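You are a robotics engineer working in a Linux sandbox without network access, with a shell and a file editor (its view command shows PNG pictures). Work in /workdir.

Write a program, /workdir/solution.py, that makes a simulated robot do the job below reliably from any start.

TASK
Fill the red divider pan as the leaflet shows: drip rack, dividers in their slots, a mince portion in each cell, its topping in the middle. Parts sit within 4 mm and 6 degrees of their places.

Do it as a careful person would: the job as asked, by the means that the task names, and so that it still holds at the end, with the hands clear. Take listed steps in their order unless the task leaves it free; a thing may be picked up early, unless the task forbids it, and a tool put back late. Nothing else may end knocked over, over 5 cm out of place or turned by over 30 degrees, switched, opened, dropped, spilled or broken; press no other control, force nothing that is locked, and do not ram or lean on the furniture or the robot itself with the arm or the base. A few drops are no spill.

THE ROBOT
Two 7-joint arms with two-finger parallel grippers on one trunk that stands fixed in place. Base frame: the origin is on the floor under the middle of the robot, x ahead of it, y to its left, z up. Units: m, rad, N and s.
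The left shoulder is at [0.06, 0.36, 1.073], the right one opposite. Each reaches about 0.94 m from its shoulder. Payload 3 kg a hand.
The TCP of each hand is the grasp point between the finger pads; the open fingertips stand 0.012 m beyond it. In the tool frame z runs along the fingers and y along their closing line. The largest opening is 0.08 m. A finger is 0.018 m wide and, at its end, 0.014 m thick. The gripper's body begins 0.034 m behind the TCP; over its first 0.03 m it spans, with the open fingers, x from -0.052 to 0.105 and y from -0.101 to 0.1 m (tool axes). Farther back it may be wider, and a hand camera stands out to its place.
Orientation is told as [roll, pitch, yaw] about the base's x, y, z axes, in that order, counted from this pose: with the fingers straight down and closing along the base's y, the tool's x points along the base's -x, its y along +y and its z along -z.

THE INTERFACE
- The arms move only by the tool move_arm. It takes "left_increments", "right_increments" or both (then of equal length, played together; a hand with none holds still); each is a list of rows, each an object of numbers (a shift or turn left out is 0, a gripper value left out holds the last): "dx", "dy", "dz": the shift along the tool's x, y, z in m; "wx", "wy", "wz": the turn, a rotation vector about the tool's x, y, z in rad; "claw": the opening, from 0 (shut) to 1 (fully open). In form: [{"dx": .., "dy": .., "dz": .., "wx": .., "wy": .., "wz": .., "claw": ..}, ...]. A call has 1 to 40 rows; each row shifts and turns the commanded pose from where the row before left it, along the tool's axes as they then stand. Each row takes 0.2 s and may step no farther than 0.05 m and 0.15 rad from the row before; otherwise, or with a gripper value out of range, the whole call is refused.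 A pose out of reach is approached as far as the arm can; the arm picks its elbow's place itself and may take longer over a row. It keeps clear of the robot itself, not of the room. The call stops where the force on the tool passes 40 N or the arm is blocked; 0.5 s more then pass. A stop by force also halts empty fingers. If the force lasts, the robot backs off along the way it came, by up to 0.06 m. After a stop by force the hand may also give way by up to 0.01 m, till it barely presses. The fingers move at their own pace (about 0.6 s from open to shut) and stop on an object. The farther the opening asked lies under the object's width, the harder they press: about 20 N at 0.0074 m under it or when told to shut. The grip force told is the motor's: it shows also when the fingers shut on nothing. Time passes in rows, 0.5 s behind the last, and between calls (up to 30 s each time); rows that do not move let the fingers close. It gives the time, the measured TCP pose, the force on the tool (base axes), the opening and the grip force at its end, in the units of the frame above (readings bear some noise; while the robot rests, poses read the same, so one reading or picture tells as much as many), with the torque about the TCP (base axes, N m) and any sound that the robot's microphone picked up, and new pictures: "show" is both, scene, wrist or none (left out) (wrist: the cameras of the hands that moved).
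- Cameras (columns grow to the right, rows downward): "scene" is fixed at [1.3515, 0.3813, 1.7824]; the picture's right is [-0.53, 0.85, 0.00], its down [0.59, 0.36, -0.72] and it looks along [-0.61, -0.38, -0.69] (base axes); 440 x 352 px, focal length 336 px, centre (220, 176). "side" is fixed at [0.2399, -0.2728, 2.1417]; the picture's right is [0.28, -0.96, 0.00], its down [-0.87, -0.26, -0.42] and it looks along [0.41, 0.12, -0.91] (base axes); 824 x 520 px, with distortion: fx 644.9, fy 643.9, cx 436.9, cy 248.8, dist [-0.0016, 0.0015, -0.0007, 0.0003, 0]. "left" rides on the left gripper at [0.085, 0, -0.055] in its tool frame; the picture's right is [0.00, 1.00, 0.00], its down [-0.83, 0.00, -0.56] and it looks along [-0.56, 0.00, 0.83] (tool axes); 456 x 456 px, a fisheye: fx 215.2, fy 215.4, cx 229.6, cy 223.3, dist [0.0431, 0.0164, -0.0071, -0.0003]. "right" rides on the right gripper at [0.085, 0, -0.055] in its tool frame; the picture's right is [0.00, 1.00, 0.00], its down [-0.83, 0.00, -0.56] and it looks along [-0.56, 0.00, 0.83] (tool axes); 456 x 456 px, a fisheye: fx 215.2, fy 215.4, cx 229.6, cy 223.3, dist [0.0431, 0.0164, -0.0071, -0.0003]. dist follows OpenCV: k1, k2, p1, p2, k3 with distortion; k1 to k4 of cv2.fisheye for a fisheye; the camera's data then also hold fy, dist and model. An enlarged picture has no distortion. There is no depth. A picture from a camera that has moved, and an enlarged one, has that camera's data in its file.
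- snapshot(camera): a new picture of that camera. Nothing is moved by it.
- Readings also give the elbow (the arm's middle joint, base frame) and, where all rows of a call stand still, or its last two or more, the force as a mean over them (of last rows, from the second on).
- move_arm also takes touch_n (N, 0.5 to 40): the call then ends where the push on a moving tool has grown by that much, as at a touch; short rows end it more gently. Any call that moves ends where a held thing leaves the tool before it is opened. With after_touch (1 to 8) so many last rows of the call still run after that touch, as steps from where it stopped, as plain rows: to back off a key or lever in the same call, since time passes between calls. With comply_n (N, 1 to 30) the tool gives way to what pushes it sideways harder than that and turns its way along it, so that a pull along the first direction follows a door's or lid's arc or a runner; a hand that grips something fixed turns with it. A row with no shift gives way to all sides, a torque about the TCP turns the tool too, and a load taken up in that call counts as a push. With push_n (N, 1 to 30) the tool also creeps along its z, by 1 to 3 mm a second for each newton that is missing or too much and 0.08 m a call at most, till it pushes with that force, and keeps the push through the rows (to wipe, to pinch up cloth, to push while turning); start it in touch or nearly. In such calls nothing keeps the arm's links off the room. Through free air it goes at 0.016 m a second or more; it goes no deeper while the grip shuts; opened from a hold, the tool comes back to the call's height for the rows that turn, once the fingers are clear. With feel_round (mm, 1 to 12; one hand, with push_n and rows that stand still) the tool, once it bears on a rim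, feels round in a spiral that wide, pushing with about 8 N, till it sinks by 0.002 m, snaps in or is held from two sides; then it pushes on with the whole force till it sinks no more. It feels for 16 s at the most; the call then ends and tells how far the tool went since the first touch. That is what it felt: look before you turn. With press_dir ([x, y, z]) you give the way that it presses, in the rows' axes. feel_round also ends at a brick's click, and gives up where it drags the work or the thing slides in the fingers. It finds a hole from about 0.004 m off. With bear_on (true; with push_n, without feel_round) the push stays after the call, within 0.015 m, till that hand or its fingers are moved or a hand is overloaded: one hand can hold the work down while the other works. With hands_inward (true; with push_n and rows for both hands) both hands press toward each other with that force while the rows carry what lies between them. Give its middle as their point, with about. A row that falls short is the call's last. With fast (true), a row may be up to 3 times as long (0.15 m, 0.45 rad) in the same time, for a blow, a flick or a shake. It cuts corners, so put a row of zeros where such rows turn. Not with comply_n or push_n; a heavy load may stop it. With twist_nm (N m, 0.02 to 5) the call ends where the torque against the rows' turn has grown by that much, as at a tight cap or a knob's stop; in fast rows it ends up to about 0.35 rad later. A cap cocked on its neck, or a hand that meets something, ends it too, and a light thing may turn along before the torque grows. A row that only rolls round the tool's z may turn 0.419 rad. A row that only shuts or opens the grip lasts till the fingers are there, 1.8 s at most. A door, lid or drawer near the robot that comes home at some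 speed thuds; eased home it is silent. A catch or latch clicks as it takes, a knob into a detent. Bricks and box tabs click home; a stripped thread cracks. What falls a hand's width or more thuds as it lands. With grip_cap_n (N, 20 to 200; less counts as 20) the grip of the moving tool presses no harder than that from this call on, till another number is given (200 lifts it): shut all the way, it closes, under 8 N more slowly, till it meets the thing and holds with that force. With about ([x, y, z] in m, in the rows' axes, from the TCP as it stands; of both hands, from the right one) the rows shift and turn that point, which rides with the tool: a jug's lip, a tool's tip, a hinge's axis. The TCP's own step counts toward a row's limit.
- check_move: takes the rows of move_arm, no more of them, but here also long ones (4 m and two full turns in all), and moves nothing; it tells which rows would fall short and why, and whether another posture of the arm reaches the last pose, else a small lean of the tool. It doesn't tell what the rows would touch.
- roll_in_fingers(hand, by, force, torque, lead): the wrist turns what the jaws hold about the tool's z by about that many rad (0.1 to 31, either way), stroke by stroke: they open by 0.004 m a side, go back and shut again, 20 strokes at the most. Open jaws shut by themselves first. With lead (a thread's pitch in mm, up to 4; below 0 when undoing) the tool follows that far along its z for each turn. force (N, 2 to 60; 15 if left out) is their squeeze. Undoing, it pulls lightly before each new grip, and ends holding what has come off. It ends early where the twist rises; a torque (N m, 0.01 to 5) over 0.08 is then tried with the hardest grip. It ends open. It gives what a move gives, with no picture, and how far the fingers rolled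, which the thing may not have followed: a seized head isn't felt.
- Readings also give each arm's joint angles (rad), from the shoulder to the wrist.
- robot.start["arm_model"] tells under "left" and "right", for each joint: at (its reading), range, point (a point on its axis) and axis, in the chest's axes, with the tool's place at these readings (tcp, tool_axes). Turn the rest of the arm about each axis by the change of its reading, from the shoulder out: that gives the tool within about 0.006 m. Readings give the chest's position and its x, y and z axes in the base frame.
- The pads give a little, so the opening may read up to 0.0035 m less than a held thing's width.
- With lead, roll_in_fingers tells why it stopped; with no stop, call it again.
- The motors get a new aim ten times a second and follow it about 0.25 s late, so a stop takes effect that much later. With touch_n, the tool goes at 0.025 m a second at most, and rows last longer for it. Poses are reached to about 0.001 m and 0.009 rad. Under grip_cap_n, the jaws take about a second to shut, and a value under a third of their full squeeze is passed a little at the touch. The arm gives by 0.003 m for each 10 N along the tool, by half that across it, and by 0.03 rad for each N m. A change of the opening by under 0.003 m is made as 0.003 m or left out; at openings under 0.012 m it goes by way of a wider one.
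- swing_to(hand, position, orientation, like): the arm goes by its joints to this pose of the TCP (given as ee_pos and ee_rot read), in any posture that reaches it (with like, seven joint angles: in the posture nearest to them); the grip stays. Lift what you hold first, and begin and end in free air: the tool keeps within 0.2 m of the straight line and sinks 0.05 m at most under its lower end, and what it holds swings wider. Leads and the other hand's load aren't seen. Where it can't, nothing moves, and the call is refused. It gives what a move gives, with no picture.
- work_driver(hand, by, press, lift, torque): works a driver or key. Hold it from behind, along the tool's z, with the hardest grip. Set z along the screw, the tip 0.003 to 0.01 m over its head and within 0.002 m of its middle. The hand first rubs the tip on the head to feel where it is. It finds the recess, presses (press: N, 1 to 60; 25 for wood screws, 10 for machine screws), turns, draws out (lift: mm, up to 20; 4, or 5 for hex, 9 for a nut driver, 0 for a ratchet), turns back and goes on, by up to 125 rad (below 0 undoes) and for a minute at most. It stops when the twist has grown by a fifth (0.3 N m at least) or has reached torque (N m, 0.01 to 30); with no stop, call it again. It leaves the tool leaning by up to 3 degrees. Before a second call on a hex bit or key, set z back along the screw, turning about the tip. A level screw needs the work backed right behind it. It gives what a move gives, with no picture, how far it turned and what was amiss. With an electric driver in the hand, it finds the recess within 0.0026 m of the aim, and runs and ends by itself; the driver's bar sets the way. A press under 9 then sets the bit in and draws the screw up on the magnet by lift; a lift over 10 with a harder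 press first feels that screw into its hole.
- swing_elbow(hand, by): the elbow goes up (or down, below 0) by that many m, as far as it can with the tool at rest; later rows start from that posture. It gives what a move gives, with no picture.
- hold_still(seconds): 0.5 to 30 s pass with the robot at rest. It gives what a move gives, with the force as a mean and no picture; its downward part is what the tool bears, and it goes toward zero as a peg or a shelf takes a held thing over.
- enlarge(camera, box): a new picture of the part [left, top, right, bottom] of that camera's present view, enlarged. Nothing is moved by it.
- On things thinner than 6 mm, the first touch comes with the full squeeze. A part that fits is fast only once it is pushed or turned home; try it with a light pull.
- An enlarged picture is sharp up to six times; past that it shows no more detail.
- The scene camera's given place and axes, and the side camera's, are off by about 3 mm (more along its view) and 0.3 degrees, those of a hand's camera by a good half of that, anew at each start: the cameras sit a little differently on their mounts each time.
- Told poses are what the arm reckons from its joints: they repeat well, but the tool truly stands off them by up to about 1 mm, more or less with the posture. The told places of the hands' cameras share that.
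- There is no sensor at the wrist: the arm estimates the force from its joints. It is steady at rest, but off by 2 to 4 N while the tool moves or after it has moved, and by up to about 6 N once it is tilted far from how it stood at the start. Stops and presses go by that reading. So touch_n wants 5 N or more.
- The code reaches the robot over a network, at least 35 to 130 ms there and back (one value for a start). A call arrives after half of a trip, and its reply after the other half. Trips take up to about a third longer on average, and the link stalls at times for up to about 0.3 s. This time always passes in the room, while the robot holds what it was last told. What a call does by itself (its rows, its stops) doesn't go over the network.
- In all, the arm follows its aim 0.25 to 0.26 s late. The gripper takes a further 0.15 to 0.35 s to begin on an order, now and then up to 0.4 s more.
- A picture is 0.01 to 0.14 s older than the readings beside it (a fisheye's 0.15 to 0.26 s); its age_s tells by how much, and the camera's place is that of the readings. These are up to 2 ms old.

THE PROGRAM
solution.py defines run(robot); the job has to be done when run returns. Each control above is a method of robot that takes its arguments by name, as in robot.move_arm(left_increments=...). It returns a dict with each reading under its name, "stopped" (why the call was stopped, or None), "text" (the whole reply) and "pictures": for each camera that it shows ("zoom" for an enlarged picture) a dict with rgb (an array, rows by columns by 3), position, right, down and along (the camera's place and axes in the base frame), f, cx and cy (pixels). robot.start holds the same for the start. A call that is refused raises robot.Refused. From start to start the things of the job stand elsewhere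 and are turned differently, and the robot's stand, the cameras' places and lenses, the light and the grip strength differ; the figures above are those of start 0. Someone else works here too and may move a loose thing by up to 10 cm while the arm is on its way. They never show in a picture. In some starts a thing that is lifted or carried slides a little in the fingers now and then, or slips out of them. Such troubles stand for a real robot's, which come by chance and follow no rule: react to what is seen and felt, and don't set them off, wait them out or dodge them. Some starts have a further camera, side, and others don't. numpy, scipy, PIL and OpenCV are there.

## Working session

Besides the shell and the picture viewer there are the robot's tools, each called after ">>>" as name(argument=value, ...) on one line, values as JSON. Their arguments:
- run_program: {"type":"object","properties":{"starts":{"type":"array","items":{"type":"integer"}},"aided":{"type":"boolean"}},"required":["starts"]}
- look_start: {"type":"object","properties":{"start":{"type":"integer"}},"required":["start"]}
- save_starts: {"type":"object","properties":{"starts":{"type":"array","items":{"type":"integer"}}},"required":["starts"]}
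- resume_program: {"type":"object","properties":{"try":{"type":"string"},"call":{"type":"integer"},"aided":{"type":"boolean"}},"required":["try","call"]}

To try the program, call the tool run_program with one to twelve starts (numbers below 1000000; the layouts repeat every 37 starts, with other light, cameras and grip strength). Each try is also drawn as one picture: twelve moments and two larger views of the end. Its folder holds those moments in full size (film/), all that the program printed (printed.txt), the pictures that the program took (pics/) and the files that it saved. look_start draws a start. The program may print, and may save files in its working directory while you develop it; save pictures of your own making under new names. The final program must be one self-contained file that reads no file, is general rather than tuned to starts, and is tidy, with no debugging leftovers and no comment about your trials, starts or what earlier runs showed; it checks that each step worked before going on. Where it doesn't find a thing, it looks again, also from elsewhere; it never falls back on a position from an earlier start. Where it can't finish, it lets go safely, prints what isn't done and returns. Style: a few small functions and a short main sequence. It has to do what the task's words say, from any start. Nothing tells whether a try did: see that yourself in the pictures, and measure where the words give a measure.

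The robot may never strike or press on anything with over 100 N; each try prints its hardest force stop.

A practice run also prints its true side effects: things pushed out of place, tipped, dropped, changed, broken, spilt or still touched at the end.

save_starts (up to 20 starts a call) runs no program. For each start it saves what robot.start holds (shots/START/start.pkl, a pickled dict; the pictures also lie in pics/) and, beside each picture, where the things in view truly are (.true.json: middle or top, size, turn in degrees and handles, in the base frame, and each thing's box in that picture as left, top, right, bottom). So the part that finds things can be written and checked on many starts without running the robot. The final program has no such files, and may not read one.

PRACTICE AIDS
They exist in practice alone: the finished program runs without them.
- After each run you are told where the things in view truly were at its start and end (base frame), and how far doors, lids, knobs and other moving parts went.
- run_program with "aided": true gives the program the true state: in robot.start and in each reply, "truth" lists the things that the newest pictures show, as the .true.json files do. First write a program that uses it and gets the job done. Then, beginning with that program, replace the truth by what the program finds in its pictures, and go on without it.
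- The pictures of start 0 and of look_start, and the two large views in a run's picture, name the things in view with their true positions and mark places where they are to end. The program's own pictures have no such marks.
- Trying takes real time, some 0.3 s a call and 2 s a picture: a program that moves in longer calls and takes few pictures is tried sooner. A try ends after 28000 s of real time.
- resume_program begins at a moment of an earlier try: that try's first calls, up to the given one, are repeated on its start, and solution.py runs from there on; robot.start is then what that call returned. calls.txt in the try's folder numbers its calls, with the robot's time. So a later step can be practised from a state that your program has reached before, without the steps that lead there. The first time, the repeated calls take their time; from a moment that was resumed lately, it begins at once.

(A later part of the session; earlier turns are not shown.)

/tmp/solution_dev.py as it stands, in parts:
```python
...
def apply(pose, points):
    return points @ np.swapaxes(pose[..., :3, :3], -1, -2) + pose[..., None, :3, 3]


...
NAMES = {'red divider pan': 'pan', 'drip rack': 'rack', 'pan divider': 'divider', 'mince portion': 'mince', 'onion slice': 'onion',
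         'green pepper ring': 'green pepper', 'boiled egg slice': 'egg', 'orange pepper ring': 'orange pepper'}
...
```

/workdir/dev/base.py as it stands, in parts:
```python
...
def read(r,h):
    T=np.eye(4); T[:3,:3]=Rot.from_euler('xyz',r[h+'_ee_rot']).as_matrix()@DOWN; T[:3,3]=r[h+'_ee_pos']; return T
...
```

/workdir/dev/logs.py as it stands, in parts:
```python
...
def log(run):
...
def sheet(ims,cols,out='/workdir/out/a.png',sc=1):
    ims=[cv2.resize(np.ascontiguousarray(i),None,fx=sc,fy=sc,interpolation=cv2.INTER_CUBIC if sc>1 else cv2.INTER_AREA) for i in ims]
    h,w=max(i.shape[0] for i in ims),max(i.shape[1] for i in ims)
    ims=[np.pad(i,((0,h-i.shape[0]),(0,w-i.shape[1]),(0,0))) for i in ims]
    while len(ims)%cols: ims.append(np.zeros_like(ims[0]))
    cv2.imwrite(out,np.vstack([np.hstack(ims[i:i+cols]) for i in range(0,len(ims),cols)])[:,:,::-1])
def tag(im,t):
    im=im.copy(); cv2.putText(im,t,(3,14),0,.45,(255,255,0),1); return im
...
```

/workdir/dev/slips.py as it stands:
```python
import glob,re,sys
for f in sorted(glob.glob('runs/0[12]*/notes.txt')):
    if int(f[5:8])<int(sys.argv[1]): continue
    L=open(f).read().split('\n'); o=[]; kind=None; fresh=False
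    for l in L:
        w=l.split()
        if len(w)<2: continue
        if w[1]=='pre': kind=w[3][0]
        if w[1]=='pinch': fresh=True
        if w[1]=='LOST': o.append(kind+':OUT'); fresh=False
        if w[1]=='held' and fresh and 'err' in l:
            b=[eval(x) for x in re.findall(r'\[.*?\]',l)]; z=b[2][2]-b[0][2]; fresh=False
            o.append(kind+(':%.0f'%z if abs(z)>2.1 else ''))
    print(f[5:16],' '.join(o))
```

```bash
cd /workdir; cat src/c_vision.py; cat dev/vt.py
```

```text
# ---------------------------------------------------------------- seeing

ANY = (-9, 9)
COLOURS = {  # limits of brightness, redness and blueness, each as a logarithm and counted from the board's
    "yellow": (ANY, (-0.15, 0.15), (-0.25, 0.22)),
    "red": (ANY, (0.62, 9), (0.05, 9)),
    "mince": ((-1.7, 0.3), (0.12, 0.72), (-0.1, 0.55)),
    "steel": (ANY, (-0.3, 0.2), (0.2, 0.8)),
    "green": (ANY, (-9, -0.12), (-9, 0.25)),
    "orange": (ANY, (0.12, 0.8), (-9, 0.03)),
    "white": ((-0.25, 9), (-0.2, 0.08), (0.2, 0.7)),
    "yolk": (ANY, (-0.05, 0.3), (-9, -0.22)),
}


def solids(parts):
    """The bounding planes of convex parts."""
    planes = [np.unique(ConvexHull(part).equations.round(6), axis=0) for part in parts]
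    return np.array([np.resize(own, (max(map(len, planes)), 4)) for own in planes], np.float32)


class Outline:
    """Convex parts of one colour."""

    def __init__(self, colour, *parts):
        self.colour, self.parts, self.solids, ends, sides = colour, parts, solids(parts), [], []
        for hull in map(ConvexHull, parts):
            for (face, corner), other in np.ndenumerate(hull.neighbors):
                if face < other and not np.allclose(*hull.equations[[face, other]]):
                    ends.append(hull.points[np.delete(hull.simplices[face], corner)])
                    sides.append(hull.equations[[face, other]])
        self.ends, self.sides = np.array(ends), np.array(sides)

    def contour(self, eye):
        """Points along the silhouette as seen from the eye, their outward normals and their weights."""
        facing = self.sides @ np.r_[eye, 1] > 0
        edges = np.flatnonzero(facing[:, 0] != facing[:, 1])
        lengths = norm(self.ends[edges, 1] - self.ends[edges, 0], axis=1) / 0.005
        counts = np.ceil(lengths).astype(int)
        shares = np.concatenate([(np.arange(count) + 0.5) / count for count in counts])[:, None]
        edges = edges.repeat(counts)
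        way = self.ends[edges, 1] - self.ends[edges, 0]
        points = self.ends[edges, 0] + shares * way
        normals = np.cross(way, points - eye)
        sines = norm(normals, axis=1) / norm(way, axis=1) / norm(points - eye, axis=1)
        normals *= (np.sign((normals * self.sides[edges, :, :3].sum(1)).sum(1)) / norm(normals, axis=1))[:, None]
        outer = ~crosses(self.solids, eye, points + normals * MM, 9)
        return points[outer], normals[outer], ((lengths / counts).repeat(counts) * sines)[outer]


def crosses(planes, eye, points, depth=1.0, margin=0.0):
    """Whether the sight lines to the points meet one of the solids within this share of their length."""
    slope = planes[..., :3] @ np.float32(points - eye).T + 1e-12
    share = np.float32(margin - planes @ np.r_[eye, 1])[..., None] / slope
    enter, leave = np.where(slope < 0, share, 0).max(1), np.where(slope > 0, share, depth).min(1)
    return (np.maximum(enter, 0) < np.minimum(leave, depth)).any(0)


HOLES = [box((x - 2.5, x + 2.5), (y - 2.5, y + 2.5), (8.9, 9))
         for x, y in product((np.arange(4) - 1.5) * 20, (np.arange(12) - 5.5) * 17.47)]
OUTLINES = {
    "board": [Outline("yellow", box((-110, 110), (-420, 420), (-12, 0)))],
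    "pan": [Outline("red", rounded(55.3, 115.6, 4, [(58.5, 0), (60.5, 0)]), box((-39.4, 39.4), (-131.5, 131.5), (58, 61))),
            Outline("dark", box((-54.3, 54.3), (-113.8, 113.8), (61.4, 61.5)))],
    "rack": [Outline("hole", *HOLES), Outline("steel", SHAPES["rack"][0])],
    "divider": [Outline(colour, box((-52, 52), (-1, 1), (48.8, 49))) for colour in ("bright", "steel")],
    "mince": [Outline("mince", *SHAPES["mince"])],
    "onion": [Outline("purple", *SLICE)],
    "green pepper": [Outline("green", *SLICE)],
    "egg": [Outline("yolk", rounded(11.5, 11.5, 11.5, [(10.4, 0), (10.5, 0)])), Outline("white", *SLICE)],
    "orange pepper": [Outline("orange", *SLICE)],
}
SLOT_LINES = {y: Outline("steel", box((-50, 50), (y / MM - 1, y / MM + 1), (61.3, 61.5))) for y in SLOTS}
IN_PAN = {**OUTLINES, "divider": OUTLINES["divider"][:1],
          "mince": [Outline(colour, *SHAPES["mince"]) for colour in ("mince", "bright")],
          "onion": [Outline("bright", rounded(19.2, 19.2, 19.2, [(10.4, 0), (10.5, 0)]))]}
SOLIDS = {kind: solids(parts) for kind, parts in SHAPES.items()}
FINGER = [box((-9, -8.9), (49.3, 54.4), (-10, 8)), box((-9, -8.9), (52.4, 67), (21.7, 40)),
          np.vstack([box((-9, -8.9), (48, 55.8), (5.3,)), box((-9, -8.9), (59, 67), (22,))])]
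FINGERS = [Outline("bright", *FINGER, *(part * (1, -1, 1) for part in FINGER))]  # white faces of the open fingers


class View:
    """A picture from a hand's camera."""

    def __init__(self, picture, hand, gap):
        self.lens, self.hand, self.gap, self.eye = picture, hand, gap, np.array(picture["position"])
        self.axes = np.column_stack([picture[name] for name in ("right", "down", "along")])
        self.fingers = solids(hand_parts(gap)[:5])
        self.rgb = cv2.GaussianBlur(picture["rgb"].astype(np.float32), (0, 0), 0.6) + 8
        red, green, blue = cv2.split(np.log(self.rgb))
        tones = np.dstack([(red + green + blue) / 3, red - green, blue - green])
        board = tones[(abs(tones[..., 1:] - (0.15, -0.58)) < (0.13, 0.2)).all(-1)]
        self.tones = tones - np.float32(np.median(board, 0) if len(board) > 2000 else (4.4, 0.15, -0.57))
        self.scores = {}

    def score(self, colour):
        """From 0 to 1, how much each pixel has this colour."""
        if colour not in self.scores:
            light = self.tones[..., 0].copy()
            if colour == "hole":
                disc = cv2.getStructuringElement(cv2.MORPH_ELLIPSE, (15, 15))
                self.scores[colour] = np.clip(cv2.morphologyEx(light, cv2.MORPH_BLACKHAT, disc) / 0.5, 0, 1)
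            elif colour == "purple":
                self.scores[colour] = np.clip((self.tones[..., 2] - 0.3) / 0.35, 0, 1)
            elif colour in ("bright", "dark"):
                contrast = light - cv2.blur(light, (25, 25))
                self.scores[colour] = np.clip(0.5 + (contrast if colour == "bright" else -contrast), 0, 1)
            else:
                low, high = np.float32(COLOURS[colour]).T
                inside = np.minimum(self.tones - low, high - self.tones) / np.float32((0.5, 0.14, 0.14))
                self.scores[colour] = np.clip(inside.min(-1) + 0.5, 0, 1)
        return self.scores[colour]

    def project(self, points):
        local = (points - self.eye) @ self.axes
        across = norm(local[..., :2], axis=-1, keepdims=True) + 1e-12
        angle = np.arctan2(across, local[..., 2:])
        angle = angle * np.polyval([*self.lens["dist"][::-1], 1], np.minimum(angle, 1.3) ** 2)
        pixels = local[..., :2] / across * angle * (self.lens["f"], self.lens["fy"])
        return np.float32(pixels + (self.lens["cx"] - 0.5, self.lens["cy"] - 0.5))

    def sample(self, image, points):
        return cv2.remap(image, self.project(points), None, cv2.INTER_LINEAR, borderMode=cv2.BORDER_REPLICATE)

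    def shows(self, points, things=()):
        """Whether the points lie in the picture, with neither the hand nor one of the things before them."""
        off_centre = self.project(points) - np.array(self.rgb.shape[1::-1]) / 2
        shown = (abs(off_centre).max(-1) < len(self.rgb) / 2 - 5) & (norm(off_centre, axis=-1) < 1.1 * self.lens["f"])
        for pose, planes in [(self.hand, self.fingers)] + [(thing.pose, SOLIDS[thing.kind]) for thing in things]:
            local = apply(inv(pose), np.vstack([self.eye, points[shown]]))
            shown[shown] = ~crosses(planes, local[0], local[1:], margin=MM)
        return shown

    def edges(self, colour, points, normals, reach):
        """Along each normal, where the likeliest edge of this colour lies, how clear it is, and the search's step."""
        steps = np.maximum(norm(points - self.eye, axis=1) / self.lens["f"] * 0.7, reach / 5)
        ticks = np.arange(-14, 15)
        lines = points[:, None] + normals[:, None] * (steps[:, None] * ticks)[..., None]
        rgb, score = self.sample(self.rgb, lines), self.sample(self.score(colour), lines)
        change = norm(rgb[:, 4:-2] - rgb[:, 2:-4], axis=-1) / rgb.mean((1, 2))[:, None]
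        fall = (score[:, :-6] + score[:, 1:-5] - score[:, 5:-1] - score[:, 6:]) / 2
        clarity = change / (change + 0.3) * (0.15 + fall.clip(0))
        peaks = (change[:, 1:-1] >= change[:, :-2]) & (change[:, 1:-1] > change[:, 2:])
        nearness = np.exp(-0.5 * (ticks[4:-4] / np.maximum(reach / steps, 2.0)[:, None]) ** 2)
        rated = clarity[:, 1:-1] * peaks * nearness
        best, rows = rated.argmax(1), np.arange(len(points))
        before, peak, after = (change[rows, best + k] for k in range(3))
        tick = ticks[4:-4][best] + np.clip(0.5 * (after - before) / (2 * peak - before - after + 1e-6), -0.5, 0.5)
        return tick * steps, rated[rows, best], steps


def fit(outlines, pose, views, slack, reach=0.008, things=(), alike=()):
    """The pose near the given one whose outlines lie on the pictures' edges, and how well they do, from 0 to 1.

    Slack tells how far it may be off, along (mm) and about (degrees) its own axes. Things may hide it; those of them
    that are alike also blot out the edges that they stand behind.
    """
    pivot = frame(*np.vstack(outlines[-1].parts).mean(0))
    prior = np.diag(1 / np.r_[np.multiply(slack[:3], MM), np.radians(slack[3:])] ** 2)
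    first = pose = pose @ pivot
    for reach in np.geomspace(reach, max(reach / 5, MM), 7)[[0, 1, 2, 3, 4, 5, 6, 6, 6]]:
        normal, pull, found, total = prior.copy(), prior @ unframe(inv(pose) @ first), 0, 1e-9
        for view, outline in product(views, outlines):
            own = pose @ inv(pivot)
            eye = apply(inv(own), view.eye[None])[0]
            local, outward, weights = outline.contour(eye)
            beside = local + outward * 0.002
            shown = view.shows(apply(own, local), things)
            for thing in alike:
                there = apply(inv(thing.pose) @ own, np.vstack([eye, beside]))
                shown &= ~crosses(SOLIDS[thing.kind], there[0], there[1:], 9)
            if shown.any():
                local, outward, weights = local[shown], outward[shown], weights[shown]
                offsets, clarity, steps = view.edges(outline.colour, apply(own, local), outward @ own[:3, :3].T, reach)
                levers = np.c_[outward, np.cross(local - pivot[:3, 3], outward)]
                weighted = levers.T * (weights * clarity / (steps ** 2 + (0.5 * MM) ** 2))
                normal, pull = normal + weighted @ levers, pull + weighted @ offsets
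                found, total = found + weights @ np.minimum(clarity / 0.3, 1), total + weights.sum()
                TRACE.append((view, apply(own, local), outward @ own[:3, :3].T, offsets, clarity, local, weights))
        pose = pose @ frame(*np.linalg.solve(normal, pull))
    return pose @ inv(pivot), found / (total + 3)


def mount_error(view):
    """How far the camera's told place is off, in the hand's axes."""
    body = copy(view)
    body.fingers = view.fingers[4:]
    return (inv(view.hand) @ fit(FINGERS, view.hand, [body], (2, 2, 2, 0.01, 0.01, 0.01), 0.003)[0])[:3, 3]


def stencil(outline, yaw, cell):
    """The outline from above, as weights on a grid: positive just inside it, negative just outside."""
    parts = [apply(frame(yaw=yaw), part)[:, 1::-1] / cell for part in outline.parts]
    half = np.ceil(abs(np.vstack(parts)).max(0)).astype(int) + 6
    inside = np.zeros(2 * half[::-1] + 1, np.uint8)
    for part in parts:
        cv2.fillConvexPoly(inside, cv2.convexHull(np.int32((part * 0.99 + half) * 16)), 1, shift=4)
    inner, outer = (cv2.distanceTransform(side, cv2.DIST_L2, 3) for side in (inside, 1 - inside))
    inner, outer = (np.float32((0 < depth) & (depth < 4.5)) for depth in (inner, outer))
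    return inner / inner.sum() - outer / outer.sum()


def spot(kind, views, middle, half, level=BOARD):
    """Where such a thing seems to stand, within half of the middle: (likeness, pose) pairs, the likeliest first."""
    cell = 0.005 if kind == "board" else 0.002
    xs, ys = (np.arange(mid - span, mid + span, cell) for mid, span in zip(middle, half))
    yaws = np.radians([0] if kind in TOPPINGS else range(-8, 9, 2) if kind == "board" else
                      range(-90, 90, 10 if kind == "mince" else 3))
    likeness = np.zeros((len(yaws), len(xs), len(ys)), np.float32)
    outlines = OUTLINES[kind][:1] if kind == "egg" else OUTLINES[kind]
    for outline in outlines:
        height = level + min(outline.parts[0][:, 2].max(), 0.03 if kind == "mince" else 1)
        grid = np.stack(np.broadcast_arrays(xs[:, None], ys, height), -1)
        coarse = grid[::5, ::5]
        weights = [cv2.resize(view.shows(coarse.reshape(-1, 3)).reshape(coarse.shape[:2])
                              * ((view.eye[2] - height) / norm(coarse - view.eye, axis=-1)) ** 12, grid.shape[1::-1])
                   for view in views]
        plan = sum(weight * view.sample(view.score(outline.colour), grid) for view, weight in zip(views, weights))
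        plan = np.float32(plan / (sum(weights) + 1e-9))
        for layer, yaw in zip(likeness, yaws):
            layer += cv2.filter2D(plan, -1, stencil(outline, yaw, cell), borderType=cv2.BORDER_CONSTANT)
    best = likeness.max(0) / len(outlines)
    peaks = np.argwhere((best == cv2.dilate(best, np.ones((13, 13)))) & (best > 0.08))
    found = [(best[i, j], frame(xs[i], ys[j], level, yaw=yaws[likeness[:, i, j].argmax()])) for i, j in peaks]
    return sorted(found, key=lambda pair: -pair[0])


def rests(kind, pose, board):
    """How a thing at about this place can lie: on the board, on the counter, or leaning from one to the other."""
    x, y, *_, yaw = unframe(inv(board) @ pose)
    side = np.argmax(abs(np.array([x, y])) - BOARD_HALF)
    out = np.sign([x, y]) * np.eye(2)[side]
    over = out @ (x, y) - BOARD_HALF[side]
    extent = (apply(frame(yaw=yaw), SHAPES[kind][0])[:, :2] @ out).max()
    tilt = np.arcsin((BOARD - COUNTER) / (np.clip(over, 0, extent) + extent))
    leaning = frame(x, y, -np.clip(over, 0, extent) * np.tan(tilt), -out[1] * tilt, out[0] * tilt, yaw)
    ways = [(over < 0.008, frame(x, y, yaw=yaw)), (-0.008 < over < extent + 0.008, leaning),
            (over > extent - 0.008, frame(x, y, COUNTER - BOARD, yaw=yaw))]
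    return [board @ way for possible, way in ways if possible]
TRACE = []
import sys,time; sys.path.insert(0,'/workdir/dev')
import numpy as np
np.set_printoptions(precision=2,suppress=True,linewidth=200)
from logs import *
for f in ('src/a_geom.py','src/b_arm.py','src/c_vision.py','src/d_plan.py','src/e_job.py','dev/aidlib.py'): exec(open('/workdir/'+f).read())
RUNS=['011_start0','011_start1','011_start3']+['012_start%d'%s for s in (2,4,7,9,12,14,15,17,21,27,31,36)]
def mkview(e,shift=None):
    v=View(e['pic'],e['pose'],e['gap'])
    if shift is not None: v.eye=v.eye+e['pose'][:3,:3]@shift
    return v
def truths(e): return [Thing(NAMES[t['name']],true_pose(t,e['board'])) for t in e['truth'] if t['name'] in NAMES]
def draw(view,n=1,sc=3,pad=25,size=None,text='',gamma=.75):
    tr=[t for t in TRACE if t[0] is view][-n:]
    if not tr: return np.zeros((50,50,3),np.uint8)
    uv=np.vstack([view.project(t[1]) for t in tr]); lo=np.maximum(uv.min(0)-pad,0).astype(int); hi=np.minimum(uv.max(0)+pad,455).astype(int)
    if size:
        c=(lo+hi)//2; h=max(hi-lo)//2; lo=np.maximum(c-h,0); hi=np.minimum(c+h,455); sc=size/max(hi-lo)
    im=cv2.resize(view.lens['rgb'][lo[1]:hi[1],lo[0]:hi[0]],None,fx=sc,fy=sc,interpolation=cv2.INTER_CUBIC); im=(255*(im/255.)**gamma).astype(np.uint8)
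    for t in tr:
        a=(view.project(t[1])+.5-lo)*sc; b=(view.project(t[1]+t[2]*t[3][:,None])+.5-lo)*sc
        for p,q,c in zip(a,b,t[4]):
            cv2.circle(im,tuple(np.int32(p)),1,(0,255,255) if c>.3 else (0,90,255) if c>.08 else (255,0,255),-1)
            if c>.08: cv2.line(im,tuple(np.int32(p)),tuple(np.int32(q)),(255,255,255),1)
    return tag(im,text)
def err(P,Q,kind):
    o=unframe(inv(Q)@P); o[5]=0 if kind in TOPPINGS else wrapped(o[5],np.pi)
    c=np.array([[0,0,HEIGHT.get(kind,.011)/2]])
    return np.r_[(apply(inv(Q)@P,c)-c)[0]/MM,np.degrees(o[3:])]
import common
def startview(s,arm):
    st=common.start(s); P=frame(*st[arm+'_ee_pos']); P[:3,:3]=Rotation.from_euler('xyz',st[arm+'_ee_rot']).as_matrix()
    return View(st['pictures'][arm],P,st[arm+'_finger_gap'])
def calib(v):
    keep=v.fingers; v.fingers=v.fingers[4:]
    P,q=fit(FINGERS,v.hand,[v],(2,2,2,.01,.01,.01),.003); v.fingers=keep
    return -(inv(v.hand)@P)[:3,3],q
def load(r):
    L=log(r); sh={}
    if 'shift' in L[0]: return L
    for arm in ('left','right'):
        vs=[startview(int(r[9:]),arm)]+[mkview(e) for e in L if e['arm']==arm and e['label']=='survey'][:2]
        sh[arm]=np.median([calib(v)[0] for v in vs],0)
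    for e in L: e['shift']=sh[e['arm']]
    return L
def V(e): return mkview(e,e['shift'])
def nearest(e,kind,P=None):
    c=[t for t in truths(e) if t.kind==kind]
    return min(c,key=lambda t:0 if P is None else norm(t.pose[:3,3]-P[:3,3])) if c else None
```

```bash
cd /workdir; cat runs/023_start57/notes.txt | tail -60; cat runs/023_start57/stops.txt | cut -c1-400 | tail -8; ls runs/023_start57
```

```text
336 SLIDE mince [-0.98, 1.93]
364 PUT 28 mince -28 0.67 [1.4, -0.1, -0.2] [-0.0, 0.0, 1.0] true [0.0, -0.5, 0.0] 0 0
378 pre 29 mince 0.83 err[2.0, 1.3, -0.1] tilt 0/0 yaw -0.4
384 pinch right 45.9 3.5 lean [10.0, 1.0, 96.0]
393 held 30 0.68 [-0.0, 0.0, 1.1] [0.0, 0.0, -0.0] err[-0.3, 0.9, 0.6] tilt 0/1 yaw -0.1
393 pan True 0.83 [2.22, 0.63] err[2.2, -0.1, 0.0] tilt 0/0 yaw -0.2
410 PUT 31 mince -82 0.8 [1.5, 0.8, -0.3] [-0.0, 0.0, -0.0] true [2.0, 0.5, 0.0] 0 0
410 SLIDE mince [-1.5, -0.84]
437 PUT 32 mince -82 0.78 [2.2, -0.1, 0.0] [0.0, 0.0, 1.0] true [1.0, 0.5, 0.0] 0 0
437 SLIDE mince [-2.22, 0.13]
455 PUT 33 mince -82 0.8 [0.5, -0.3, 0.0] [0.0, 0.0, 0.0] true [-1.0, 0.5, 0.0] 0 0
464 pre 34 onion 0.89 err[-0.0, -0.4, 0.2] tilt 0/0 yaw 0.0
470 pinch left 38.8 2.6 lean [-2.0, -10.0, -14.0]
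474 STOP  the held thing left the tool; the [623.5, 99.3, 968.2] 38.1 0.0
477 LOST onion
481 BAD 35 onion 82 0.48 unseen true [-112.0, -82.5, -55.3] 0 0
506 SURVEY 39 missing []
506    green pepper err[1.0, -0.6, -3.6] tilt 34/24 yaw 0.0
506    orange pepper err[3.1, 0.4, -0.8] tilt 33/22 yaw 0.0
526 pre 40 onion 0.87 err[0.6, -0.6, 0.1] tilt 0/0 yaw 0.0
532 pinch left 39.1 3.0 lean [-3.0, -10.0, -16.0]
539 held 41 0.82 [0.4, -0.0, 0.9] [-0.0, 0.0, -0.0] err[0.0, -1.1, -0.6] tilt 0/0 yaw 0.0
539 pan True 0.89 [-0.15, 0.75] err[0.3, -0.3, 0.0] tilt 0/0 yaw -0.5
552 PUT 42 onion 82 0.89 [-0.5, 1.1, -0.0] [0.0, 0.0, 0.0] true [0.0, -0.5, -0.3] 0 0
560 pre 43 green pepper 0.89 err[-1.7, -0.6, 0.8] tilt 26/24 yaw 0.0
565 STOP  the held thing left the tool; the [587.0, 161.9, 933.8] 36.7 26.2
566 pinch left 36.7 26.6 lean [-1.0, -6.0, 1.0]
574 held 44 0.76 [1.3, -0.0, -0.2] [-0.0, 2.0, 0.0] err[0.6, 0.8, 0.6] tilt 2/1 yaw 0.0
574 pan True 0.94 [-0.29, 0.65] err[-0.3, -0.4, 0.0] tilt 0/0 yaw -0.4
577 STOP  the force on the tool changed by  [735.2, 113.8, 994.9] 36.7 26.5
583 PUT 45 green pepper 28 0.81 [-0.9, 0.9, -0.1] [-0.0, -0.0, 0.0] true [0.0, -0.5, -0.3] 0 0
590 pre 46 egg 0.44 err[-0.3, -0.2, 0.0] tilt 27/27 yaw 0.0
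593 STOP  the force on the tool changed by  [591.2, -207.8, 933.0] 55.8 0.1
596 pinch left 39.4 4.5 lean [-5.0, -18.0, -151.0]
603 held 47 0.9 [-0.5, -0.0, -0.1] [-0.0, -1.0, -0.0] err[0.2, 0.3, 0.3] tilt 1/1 yaw 0.0
603 pan True 0.92 [0.75, 0.2] err[0.3, -0.3, 0.0] tilt 0/0 yaw -0.5
615 PUT 48 egg -28 0.93 [0.3, 1.7, 0.3] [0.0, -0.0, 0.0] true [0.0, 0.5, -0.3] 0 -0
633 pre 49 orange pepper 0.67 err[1.0, -1.5, -4.3] tilt 31/22 yaw 0.0
636 STOP  the force on the tool changed by  [585.7, -319.1, 931.3] 56.1 0.0
638 STOP  the force on the tool changed by  [585.5, -318.9, 931.3] 56.1 0.0
665 SURVEY 53 missing []
665    orange pepper err[2.0, 0.7, -3.1] tilt 31/22 yaw 0.0
682 pre 54 orange pepper 0.65 err[-0.3, -0.8, -4.6] tilt 27/22 yaw 0.0
688 pinch right 38.8 2.8 lean [0.0, -7.0, -179.0]
696 held 55 0.75 [1.4, -0.0, 3.7] [0.0, -5.0, -0.0] err[0.2, 3.9, -0.3] tilt 6/5 yaw 0.0
696 pan True 0.86 [0.73, -0.44] err[1.6, -0.2, 0.0] tilt 0/0 yaw -0.5
700 STOP  the held thing left the tool; the [736.3, 1.8, 1010.0] 38.4 1.5
704 LOST orange pepper
707 BAD 56 orange pepper -82 0.09 unseen true [2.0, -3.5, -0.3] 0 -0
725 SURVEY 60 missing ['orange pepper']
734 BAD 61 orange pepper -82 0.7 [2.3, -2.3, -0.0] [0.0, 0.0, 0.0] true [2.0, -3.5, -0.3] 0 -0
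744 pre 62 orange pepper 0.49 err[0.7, -0.1, 1.1] tilt 2/0 yaw 0.0
766 pinch right 39.8 0.0 lean [15.0, -1.0, 88.0]
783 SURVEY 66 missing ['orange pepper']
790 STOP  the force on the tool passed its  [699.0, 96.9, 1089.5] 79.9 0.0
792 BAD 67 orange pepper -82 0.71 [2.0, -1.9, 0.0] [-0.0, -0.0, 0.0] true [2.0, -3.5, -0.3] 0 -0
800 PUT 68 onion 82 0.89 [-0.3, 1.1, -0.1] [-0.0, -0.0, 0.0] true [0.0, -0.5, -0.3] 0 0
806 PUT 69 green pepper 28 0.79 [-0.6, 1.2, -0.2] [-0.0, -0.0, 0.0] true [0.0, -0.5, -0.3] 0 0
810 PUT 70 egg -28 0.92 [0.2, 1.7, 0.2] [0.0, 0.0, 0.0] true [0.0, 0.5, -0.3] 0 -0
817 cpu 79.27 234
473.7 {'dx': -0.0009418209967105851, 'dy': 0.0, 'dz': -0.005389631650538407, 'wx': -6.919405715051262e-19, 'wy': -3.166345270062444e-17, 'wz': -1.442692289424806e-17} {} stopped in row 10 (left hand): the held thing left the tool; the commanded pose is now the measured one
564.6 {'claw': 0.4793181818181818} {'grip_cap_n': 20} stopped in row 1 (left hand): the held thing left the tool; the commanded pose is now the measured one
576.9 {'dx': -0.0059750709063836616, 'dy': -9.681190576649179e-06, 'dz': 0.02124402259710434, 'wx': -0.004740729240811321, 'wy': 0.0017236005790618012, 'wz': -0.0008398181349511101} {'touch_n': 6} stopped in row 1 (left hand): the force on the tool changed by as much as was asked; the commanded pose now lies on the row's line, as far along as the tool got
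593.2 {'dx': 0.0031864065679223508, 'dy': -0.0006172458372142309, 'dz': 0.020341859262576256, 'wx': 0.006262627005867861, 'wy': 0.0041393968005658905, 'wz': 0.0025627167546303157} {'touch_n': 6} stopped in row 1 (left hand): the force on the tool changed by as much as was asked; the commanded pose now lies on the row's line, as far along as the tool got
636.5 {'dx': 0.003459302794093788, 'dy': 0.00010336452219661396, 'dz': 0.019576106065320453, 'wx': -0.00804168246436905, 'wy': 0.0020949700877426485, 'wz': -0.0025939331167635633} {'touch_n': 6} stopped in row 1 (right hand): the force on the tool changed by as much as was asked; the commanded pose now lies on the row's line, as far along as the tool got
637.5 {'dx': 0.0009034068018435315, 'dy': -0.0009162436946809072, 'dz': 0.00407141266013733, 'wx': 0.0009966155685363013, 'wy': 0.00019131549988925242, 'wz': 0.002846584127089876} {'touch_n': 6} stopped in row 1 (right hand): the force on the tool changed by as much as was asked; the commanded pose now lies on the row's line, as far along as the tool got
699.6 {'dx': 0.006533925905771287, 'dy': 9.518091585891675e-06, 'dz': 0.016741920587154957, 'wx': -0.0027547125898910495, 'wy': 0.025779476084543496, 'wz': -0.00118537414469494} {'touch_n': 6} stopped in row 2 (right hand): the held thing left the tool; the commanded pose is now the measured one
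790.0 {'dx': 9.71445146547012e-17, 'dy': 1.1102230246251565e-16, 'dz': -0.0, 'wx': -9.041731309133629e-17, 'wy': -5.265819705345973e-18, 'wz': 9.060171969043316e-18, 'claw': 1.0} {} stopped in row 19 (left hand): the force on the tool passed its limit at 55 N (the readings are from after the stop) (hand on the other arm); the commanded pose is now the measured one
calls.txt
film
film.png
log.pks
notes.txt
pics
printed.txt
solution.py
stops.txt
```

```bash
cd /workdir; for s in 63 66 67 69; do echo == $s; head -24 runs/023_start$s/notes.txt; cut -c1-330 runs/023_start$s/stops.txt | head -4; done
```

```text
== 63
34 SURVEY 5 missing []
65 pre 6 rack 0.89 err[0.9, -0.1, -0.1] tilt 1/0 yaw -0.1
69 pinch left 8.0 28.9 lean [0.0, 1.0, 0.0]
71 STOP  the held thing left the tool; the [801.6, 301.0, 1080.6] 0.0 20.3
74 LOST rack
83 BAD 7 rack 0 0.15 unseen true [35.0, 270.0, -4.0] 0 -5
107 SURVEY 11 missing []
132 pre 12 rack 0.81 err[0.7, -0.3, -0.7] tilt 1/0 yaw -0.2
136 pinch left 8.0 28.6 lean [1.0, 0.0, -5.0]
147 held 13 0.83 [-2.1, -0.5, 0.9] [-0.0, 0.0, -0.0] err[1.0, -0.1, -0.2] tilt 0/1 yaw -0.4
147 pan True 0.75 [-1.86, 0.67] err[-0.2, -0.5, 0.0] tilt 0/0 yaw 0.1
162 PUT 14 rack 0 0.87 [-0.4, 0.0, -0.7] [-0.0, 0.0, 0.0] true [0.0, 0.0, 0.0] 0 0
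169 pre 15 divider 0.74 err[0.0, 0.3, 0.3] tilt 0/0 yaw 0.1
172 pinch left 1.9 29.2 lean [0.0, 0.0, -90.0]
175 STOP  the held thing left the tool; the [705.7, 320.3, 1041.7] 0.0 22.8
178 LOST divider
185 BAD 16 divider 54 0.25 unseen true [-87.0, 131.5, -24.0] 90 -7
209 SURVEY 20 missing ['divider', 'divider', 'divider']
209    divider err[-1.4, 0.7, 0.6] tilt 0/6 yaw 0.1
221 BAD 21 divider 54 0.18 unseen true [-87.0, 131.5, -24.0] 90 -7
248 SURVEY 25 missing ['divider', 'divider', 'divider']
248    divider err[-0.8, 0.4, 0.6] tilt 0/6 yaw 0.2
248    egg err[-1.6, 3.4, 0.8] tilt 0/0 yaw 0.0
260 BAD 26 divider 54 0.18 unseen true [-87.0, 131.5, -24.0] 90 -7
71.2 {'dx': -8.46087084166447e-05, 'dy': 4.700337302382396e-05, 'dz': 0.009400596265670247, 'wx': -1.3010196222459486e-18, 'wy': 8.673617379884035e-19, 'wz': -4.37583944123137e-19} {} stopped in row 4 (left hand): the held thing left the tool; the commanded pose is now the measured one
174.7 {'dx': -1.3817069755894806e-05, 'dy': 2.0725545911148835e-05, 'dz': -0.00690849457818965, 'wx': -3.1745133345649663e-19, 'wy': -2.1163500263888124e-19, 'wz': -6.938786499988573e-17} {} stopped in row 4 (left hand): the held thing left the tool; the commanded pose is now the measured one
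== 66
34 SURVEY 5 missing []
34    green pepper err[0.8, -1.0, -0.9] tilt 35/26 yaw 0.0
66 pre 6 rack 0.82 err[0.7, -0.3, 1.3] tilt 0/0 yaw -0.2
70 pinch left 8.0 31.9 lean [-0.0, 0.0, 0.0]
81 held 7 0.78 [-1.2, 0.1, -0.5] [-0.0, -0.0, -0.0] err[0.6, -1.0, 1.5] tilt 1/1 yaw -0.5
81 pan True 0.63 [-2.09, -0.08] err[-1.0, -0.8, 0.0] tilt 0/0 yaw 0.2
95 PUT 8 rack 0 0.84 [-0.5, -0.4, 0.7] [-0.0, 0.0, -0.0] true [-1.0, -1.0, 0.0] 0 0
102 pre 9 divider 0.57 err[0.8, -0.4, 0.6] tilt 0/0 yaw 0.4
105 pinch left 1.6 32.1 lean [0.0, 0.0, -90.0]
108 STOP  the held thing left the tool; the [666.0, 206.9, 1046.3] 0.0 24.1
111 LOST divider
118 BAD 10 divider 54 0.17 unseen true [-44.0, 130.5, -28.0] 105 8
143 SURVEY 14 missing ['divider', 'divider', 'divider']
143    green pepper err[-0.0, -1.6, -1.8] tilt 35/26 yaw 0.0
156 BAD 15 divider 54 0.24 unseen true [-44.0, 130.5, -28.0] 105 8
182 SURVEY 19 missing ['divider', 'divider', 'divider']
182    green pepper err[1.4, 0.7, -0.6] tilt 33/26 yaw 0.0
196 BAD 20 divider 54 0.2 unseen true [-44.0, 130.5, -28.0] 105 8
222 SURVEY 24 missing ['divider', 'divider', 'divider']
222    green pepper err[-1.4, -1.4, -1.3] tilt 32/26 yaw 0.0
222    onion err[-3.4, 0.2, -2.1] tilt 22/23 yaw 0.0
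236 BAD 25 divider 54 0.21 unseen true [-44.0, 130.5, -28.0] 105 8
261 SURVEY 29 missing ['divider', 'divider', 'divider']
261    green pepper err[0.5, -1.6, -1.0] tilt 34/26 yaw 0.0
107.9 {'dx': -2.299456356918972e-05, 'dy': 3.8323997958777944e-05, 'dz': -0.007664735718293403, 'wx': 5.89801014770127e-19, 'wy': 9.176579097853675e-19, 'wz': 9.642880543321317e-18} {} stopped in row 6 (left hand): the held thing left the tool; the commanded pose is now the measured one
== 67
35 SURVEY 5 missing []
68 pre 6 rack 0.87 err[0.3, -1.4, -1.0] tilt 1/0 yaw -0.1
72 pinch left 7.8 39.9 lean [1.0, 0.0, 0.0]
78 held 7 0.77 [-0.7, 0.1, 0.2] [1.0, 0.0, 0.0] err[-0.3, 0.1, -0.4] tilt 0/1 yaw 0.1
78 pan True 0.78 [-0.44, 0.49] err[0.6, -0.6, 0.0] tilt 0/0 yaw -0.1
98 PUT 8 rack 0 0.82 [1.4, -0.5, -0.6] [-0.0, 0.0, 0.0] true [1.0, -1.0, 0.0] 0 0
105 pre 9 divider 0.66 err[-0.7, 2.2, 0.8] tilt 0/0 yaw 0.1
109 pinch left 1.6 40.3 lean [1.0, -0.0, -90.0]
118 held 10 None [-0.0, 0.0, 0.0] [-0.0, 0.0, 0.0] err[-2.1, 0.3, 5.1] tilt 0/1 yaw -0.2
118 pan True 0.69 [0.62, 0.11] err[0.7, -0.8, 0.0] tilt 0/0 yaw -0.1
125 STOP  the force on the tool changed by  [747.2, 97.0, 988.1] 1.4 39.5
126 STOP  the force on the tool changed by  [747.5, 97.1, 988.1] 1.4 40.1
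138 PUT 11 divider 54 0.93 [-0.3, -0.2, -0.8] [0.0, 0.0, 0.0] true [1.0, -0.5, 0.0] 0 0
145 pre 12 divider 0.61 err[-0.5, 1.8, 0.6] tilt 0/0 yaw -0.1
149 pinch left 1.6 39.4 lean [-10.0, -0.0, -90.0]
157 held 13 None [-0.0, 0.0, -0.0] [0.0, -0.0, -0.0] err[-0.3, 0.3, 0.5] tilt 0/0 yaw -0.5
157 pan True 0.68 [1.22, -0.4] err[1.3, -1.2, 0.0] tilt 0/0 yaw -0.4
176 PUT 14 divider 0 0.93 [0.9, 0.0, -0.6] [0.0, -0.0, 0.0] true [1.0, -1.0, 0.0] 0 0
182 pre 15 divider 0.7 err[-0.7, 1.8, 0.5] tilt 0/0 yaw 0.2
187 pinch left 1.6 39.8 lean [-10.0, -0.0, -90.0]
190 STOP  the held thing left the tool; the [710.2, 201.1, 1075.5] 0.0 31.1
194 LOST divider
201 BAD 16 divider -54 0.22 unseen true [1.0, 53.5, 0.0] 0 0
227 SURVEY 20 missing ['divider', 'divider', 'divider']
124.9 {'dx': -0.0017151012497857998, 'dy': -7.550976458831071e-05, 'dz': 0.01859669180108603, 'wx': -0.0005000720654191696, 'wy': -0.0009999637984738046, 'wz': 0.00014546589616800095} {'touch_n': 8} stopped in row 2 (left hand): the force on the tool changed by as much as was asked; the commanded pose now lies on the row's line,
126.0 {'dx': -0.0006526005841540616, 'dy': 0.0007137916333494893, 'dz': 0.00609928925812997, 'wx': -0.0009999997563055487, 'wy': -8.550340888875337e-07, 'wz': -0.0017100680352693841} {'touch_n': 8} stopped in row 1 (left hand): the force on the tool changed by as much as was asked; the commanded pose now lies on the row's line, 
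190.5 {'dx': -0.0012592176080368223, 'dy': -1.441189902195994e-05, 'dz': -0.007205939903081493, 'wx': 5.760645331120488e-19, 'wy': -1.3670603751106972e-17, 'wz': -2.8315694522745385e-17} {} stopped in row 11 (left hand): the held thing left the tool; the commanded pose is now the measured one
== 69
26 SURVEY 5 missing []
26    orange pepper err[1.0, -0.3, -2.9] tilt 31/21 yaw 0.0
60 pre 6 rack 0.93 err[-0.3, -0.5, -1.2] tilt 1/0 yaw -0.2
63 pinch left 7.8 43.1 lean [-0.0, 1.0, 1.0]
70 held 7 0.86 [-0.3, 0.3, 0.6] [0.0, -0.0, -0.0] err[-0.6, -0.4, 0.2] tilt 0/1 yaw 0.2
70 pan True 0.75 [-1.03, 0.12] err[-0.6, -1.2, 0.0] tilt 0/0 yaw -0.3
89 PUT 8 rack 0 0.87 [-0.9, -0.4, -0.8] [0.0, 0.0, -0.0] true [-0.8, -1.2, 0.0] 0 0
96 pre 9 divider 0.7 err[-1.4, -0.1, 0.7] tilt 0/0 yaw -0.5
99 pinch left 1.6 43.2 lean [-0.0, -0.0, -89.0]
108 held 10 None [0.0, 0.0, -0.0] [0.0, -0.0, -0.0] err[-0.1, -0.1, 0.4] tilt 0/0 yaw -0.1
108 pan True 0.67 [-0.22, -0.68] err[-0.8, -0.7, 0.0] tilt 0/0 yaw 0.1
126 PUT 11 divider 54 0.93 [-0.8, -0.1, -1.1] [0.0, 0.0, 0.0] true [0.6, -0.6, 0.0] 0 0
133 pre 12 divider 0.68 err[-1.7, 0.6, 0.5] tilt 0/0 yaw -0.2
137 pinch left 1.6 43.1 lean [0.0, 0.0, -89.0]
144 held 13 None [0.0, 0.0, 0.0] [0.0, -0.0, -0.0] err[-1.1, -0.1, 3.3] tilt 0/0 yaw 0.5
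144 pan True 0.74 [0.02, -1.21] err[-0.3, -1.1, 0.0] tilt 0/0 yaw -0.1
151 STOP  the force on the tool changed by  [733.9, 52.6, 986.4] 1.4 43.2
152 STOP  the force on the tool changed by  [734.2, 52.5, 986.4] 1.4 42.8
163 PUT 14 divider 0 0.93 [-0.7, -0.1, -1.0] [0.0, 0.0, 0.0] true [1.0, 0.2, 0.0] 0 0
170 pre 15 divider 0.73 err[-1.1, -0.7, 0.5] tilt 0/0 yaw -0.4
173 pinch left 1.6 42.5 lean [-10.0, -0.0, -89.0]
176 STOP  the held thing left the tool; the [613.3, 284.2, 998.8] 0.0 31.4
179 LOST divider
186 BAD 16 divider -54 0.25 unseen true [1.0, 54.7, 0.0] 0 0
150.9 {'dx': -0.001397434661366992, 'dy': 2.793841590284507e-05, 'dz': 0.01854998122315532, 'wx': -0.0009999999780841388, 'wy': 2.564129090543738e-07, 'wz': 0.0005128257753733494} {'touch_n': 8} stopped in row 2 (left hand): the force on the tool changed by as much as was asked; the commanded pose now lies on the row's line, as 
152.0 {'dx': -0.0007753448557535902, 'dy': 0.00044984481301563184, 'dz': 0.004400229760398111, 'wx': -0.0029989730853733267, 'wy': 0.0020015368011010275, 'wz': 0.0010226505250960345} {'touch_n': 8} stopped in row 1 (left hand): the force on the tool changed by as much as was asked; the commanded pose now lies on the row's line, 
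176.2 {'dx': -0.001473060173038443, 'dy': -2.456405976913878e-05, 'dz': -0.008187995358993838, 'wx': 1.0717368044304384e-19, 'wy': 0.0, 'wz': -9.06752903962819e-17} {} stopped in row 8 (left hand): the held thing left the tool; the commanded pose is now the measured one
```

```bash
cd /workdir; python dev/slips.py 12; cat runs/023_start66/printed.txt | tail -30
```

```text
012_start12 
012_start14 
012_start15 
012_start17 
012_start2/ 
012_start21 
012_start27 
012_start31 
012_start36 
012_start4/ 
012_start7/ 
012_start9/ 
013_start12 
014_start0/ r d d d m m m m:2 m o o g e o
014_start5/ r d d d m m m m m m:7 m o g e o
015_start0/ 
016_start3/ 
018_start38 r d d d
018_start39 r d d d m m m m o g e o
018_start40 r d d d m m m m o g e o
018_start41 r
018_start44 r d d d
018_start46 r d d d
018_start51 r d d d m:3 m m m m o g e o
018_start52 r d d d
018_start53 r d d d m m m m o o g e o
018_start54 r d d:6 d
018_start58 r d:2 d d
018_start68 r
019_start38 r d d d m:4 m m m o g e o
019_start41 r d d d m m m m o g e o:-3 o
019_start43 r d d d m m m m o g e o
019_start44 r d d d m m m m o g e e o
019_start45 r d d d m m m m o g e e o
019_start46 r d d d m m m m o g e o
019_start47 r d d d m m m m o g e o
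019_start48 r d d d m m m m o g e o:-5 o
019_start52 r d d d m m m m o g e e o
019_start54 r d d d m m m:3 m m o:-2 g e o
019_start58 r d d d m m m:OUT m:OUT m m m o o g e o
019_start68 r d d d m m m m o g e o
021_start49 r d d d m:5 m m:3 m o g e o
021_start50 r d d d m m m m m o g e o
021_start55 r d d d m m m m o g e o
021_start56 r d d d m m m m m o g e o
021_start57 r d d d m m m m
021_start59 r d d d m:5 m:10 m m o o g:2 e:-5 e o
021_start60 r d d d m m m m o g e o
021_start61 r d d d
021_start62 r d d d:10
021_start63 r d d d
021_start64 r d d d m m m m:-3 o g g e o:-3
021_start65 r d d d m m m m o g e o
023_start41 r d d d m m m m o g e o
023_start57 r d d d m m m m o:OUT o g e o:-4 o:OUT
023_start61 r d:3 d:2 d m m m m o o g e o
023_start62 r d d d m m m m o g e o
023_start63 r:OUT r d:OUT
023_start64 r d d d m m m:-2 m o g g e o
023_start66 r d:OUT
023_start67 r d:5 d d:OUT
023_start69 r d d:3 d:OUT
023_start70 r d d d m m m m o g e o
023_start71 r d d d m m m m o g e o
023_start72 r d d d m m m m o o g e o o:OUT
Not done: the divider at +54 mm along the pan isn't at its place
Not done: the divider at +0 mm along the pan isn't at its place
Not done: the divider at -54 mm along the pan isn't at its place
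Not done: the mince at +82 mm along the pan isn't at its place
Not done: the mince at +28 mm along the pan isn't at its place
Not done: the mince at -28 mm along the pan isn't at its place
Not done: the mince at -82 mm along the pan isn't at its place
Not done: the onion at +82 mm along the pan isn't at its place
Not done: the green pepper at +28 mm along the pan isn't at its place
Not done: the egg at -28 mm along the pan isn't at its place
Not done: the orange pepper at -82 mm along the pan isn't at its place
```

```bash
cd /workdir; cat > /tmp/a.py <<'E'
exec(open('dev/vt.py').read())
ims=[]
for s in (63,66,67,69):
    L=log('023_start%d'%s)
    i=[k for k,e in enumerate(L) if e['label']=='survey' and k>8 and e['kind']=='divider']
    c=[]
    for k in i[:4]:
        e=L[k]
        ds=[t for t in e['truth'] if NAMES.get(t['name'])=='divider']
        c.append((k,e['pose'][1,3]))
    k=max(c,key=lambda a:a[1])[0]; e=L[k]
    for t in e['truth']:
        if NAMES.get(t['name'])=='divider': print(s,k,t, apply(inv(e['board']),np.array([t['centre']]))[0]*1000)
    ims.append(tag(e['pic']['rgb'][60:330,90:370],f'{s} {k}'))
sheet(ims,2,sc=2)
E
python /tmp/a.py
```

```text
63 17 {'name': 'pan divider', 'centre': [0.71, 0.469, 0.946], 'size': [0.104, 0.002, 0.049], 'yaw': -90.0, 'tilt': 0, 'foot_top_z': [0.922, 0.971]} [-44.09 354.96  24.  ]
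63 17 {'name': 'pan divider', 'centre': [0.689, 0.325, 0.935], 'size': [0.104, 0.002, 0.049], 'yaw': -97.0, 'tilt': 90, 'foot_top_z': [0.934, 0.936]} [-64.89 210.93  13.  ]
63 17 {'name': 'pan divider', 'centre': [0.665, 0.404, 0.946], 'size': [0.104, 0.002, 0.049], 'yaw': -90.0, 'tilt': 6, 'foot_top_z': [0.922, 0.971]} [-89.  289.9  24. ]
66 11 {'name': 'pan divider', 'centre': [0.673, 0.365, 0.946], 'size': [0.104, 0.002, 0.049], 'yaw': -90.0, 'tilt': 0, 'foot_top_z': [0.922, 0.971]} [-44.18 355.14  24.  ]
66 11 {'name': 'pan divider', 'centre': [0.695, 0.22, 0.931], 'size': [0.104, 0.002, 0.049], 'yaw': -82.0, 'tilt': 105, 'foot_top_z': [0.922, 0.941]} [-21.8  210.19   9.  ]
66 11 {'name': 'pan divider', 'centre': [0.63, 0.3, 0.946], 'size': [0.104, 0.002, 0.049], 'yaw': -90.0, 'tilt': 0, 'foot_top_z': [0.922, 0.971]} [-87.01 290.02  24.  ]
67 17 {'name': 'pan divider', 'centre': [0.731, 0.25, 0.929], 'size': [0.104, 0.002, 0.049], 'yaw': -61.0, 'tilt': 102, 'foot_top_z': [0.922, 0.937]} [  7.76 229.89   7.  ]
67 17 {'name': 'pan divider', 'centre': [0.75, 0.096, 0.959], 'size': [0.104, 0.002, 0.049], 'yaw': 0.0, 'tilt': 0, 'foot_top_z': [0.935, 0.984]} [26.54 75.86 37.  ]
67 17 {'name': 'pan divider', 'centre': [0.749, 0.041, 0.959], 'size': [0.104, 0.002, 0.049], 'yaw': 0.0, 'tilt': 0, 'foot_top_z': [0.935, 0.984]} [25.47 20.87 37.  ]
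69 17 {'name': 'pan divider', 'centre': [0.586, 0.347, 0.935], 'size': [0.104, 0.002, 0.049], 'yaw': -72.0, 'tilt': 90, 'foot_top_z': [0.934, 0.936]} [-75.59 262.68  13.  ]
69 17 {'name': 'pan divider', 'centre': [0.745, 0.106, 0.959], 'size': [0.104, 0.002, 0.049], 'yaw': -10.0, 'tilt': 0, 'foot_top_z': [0.935, 0.984]} [79.85 19.36 37.  ]
69 17 {'name': 'pan divider', 'centre': [0.735, 0.053, 0.959], 'size': [0.104, 0.002, 0.049], 'yaw': -10.0, 'tilt': 0, 'foot_top_z': [0.935, 0.984]} [ 69.07 -33.48  37.  ]
```

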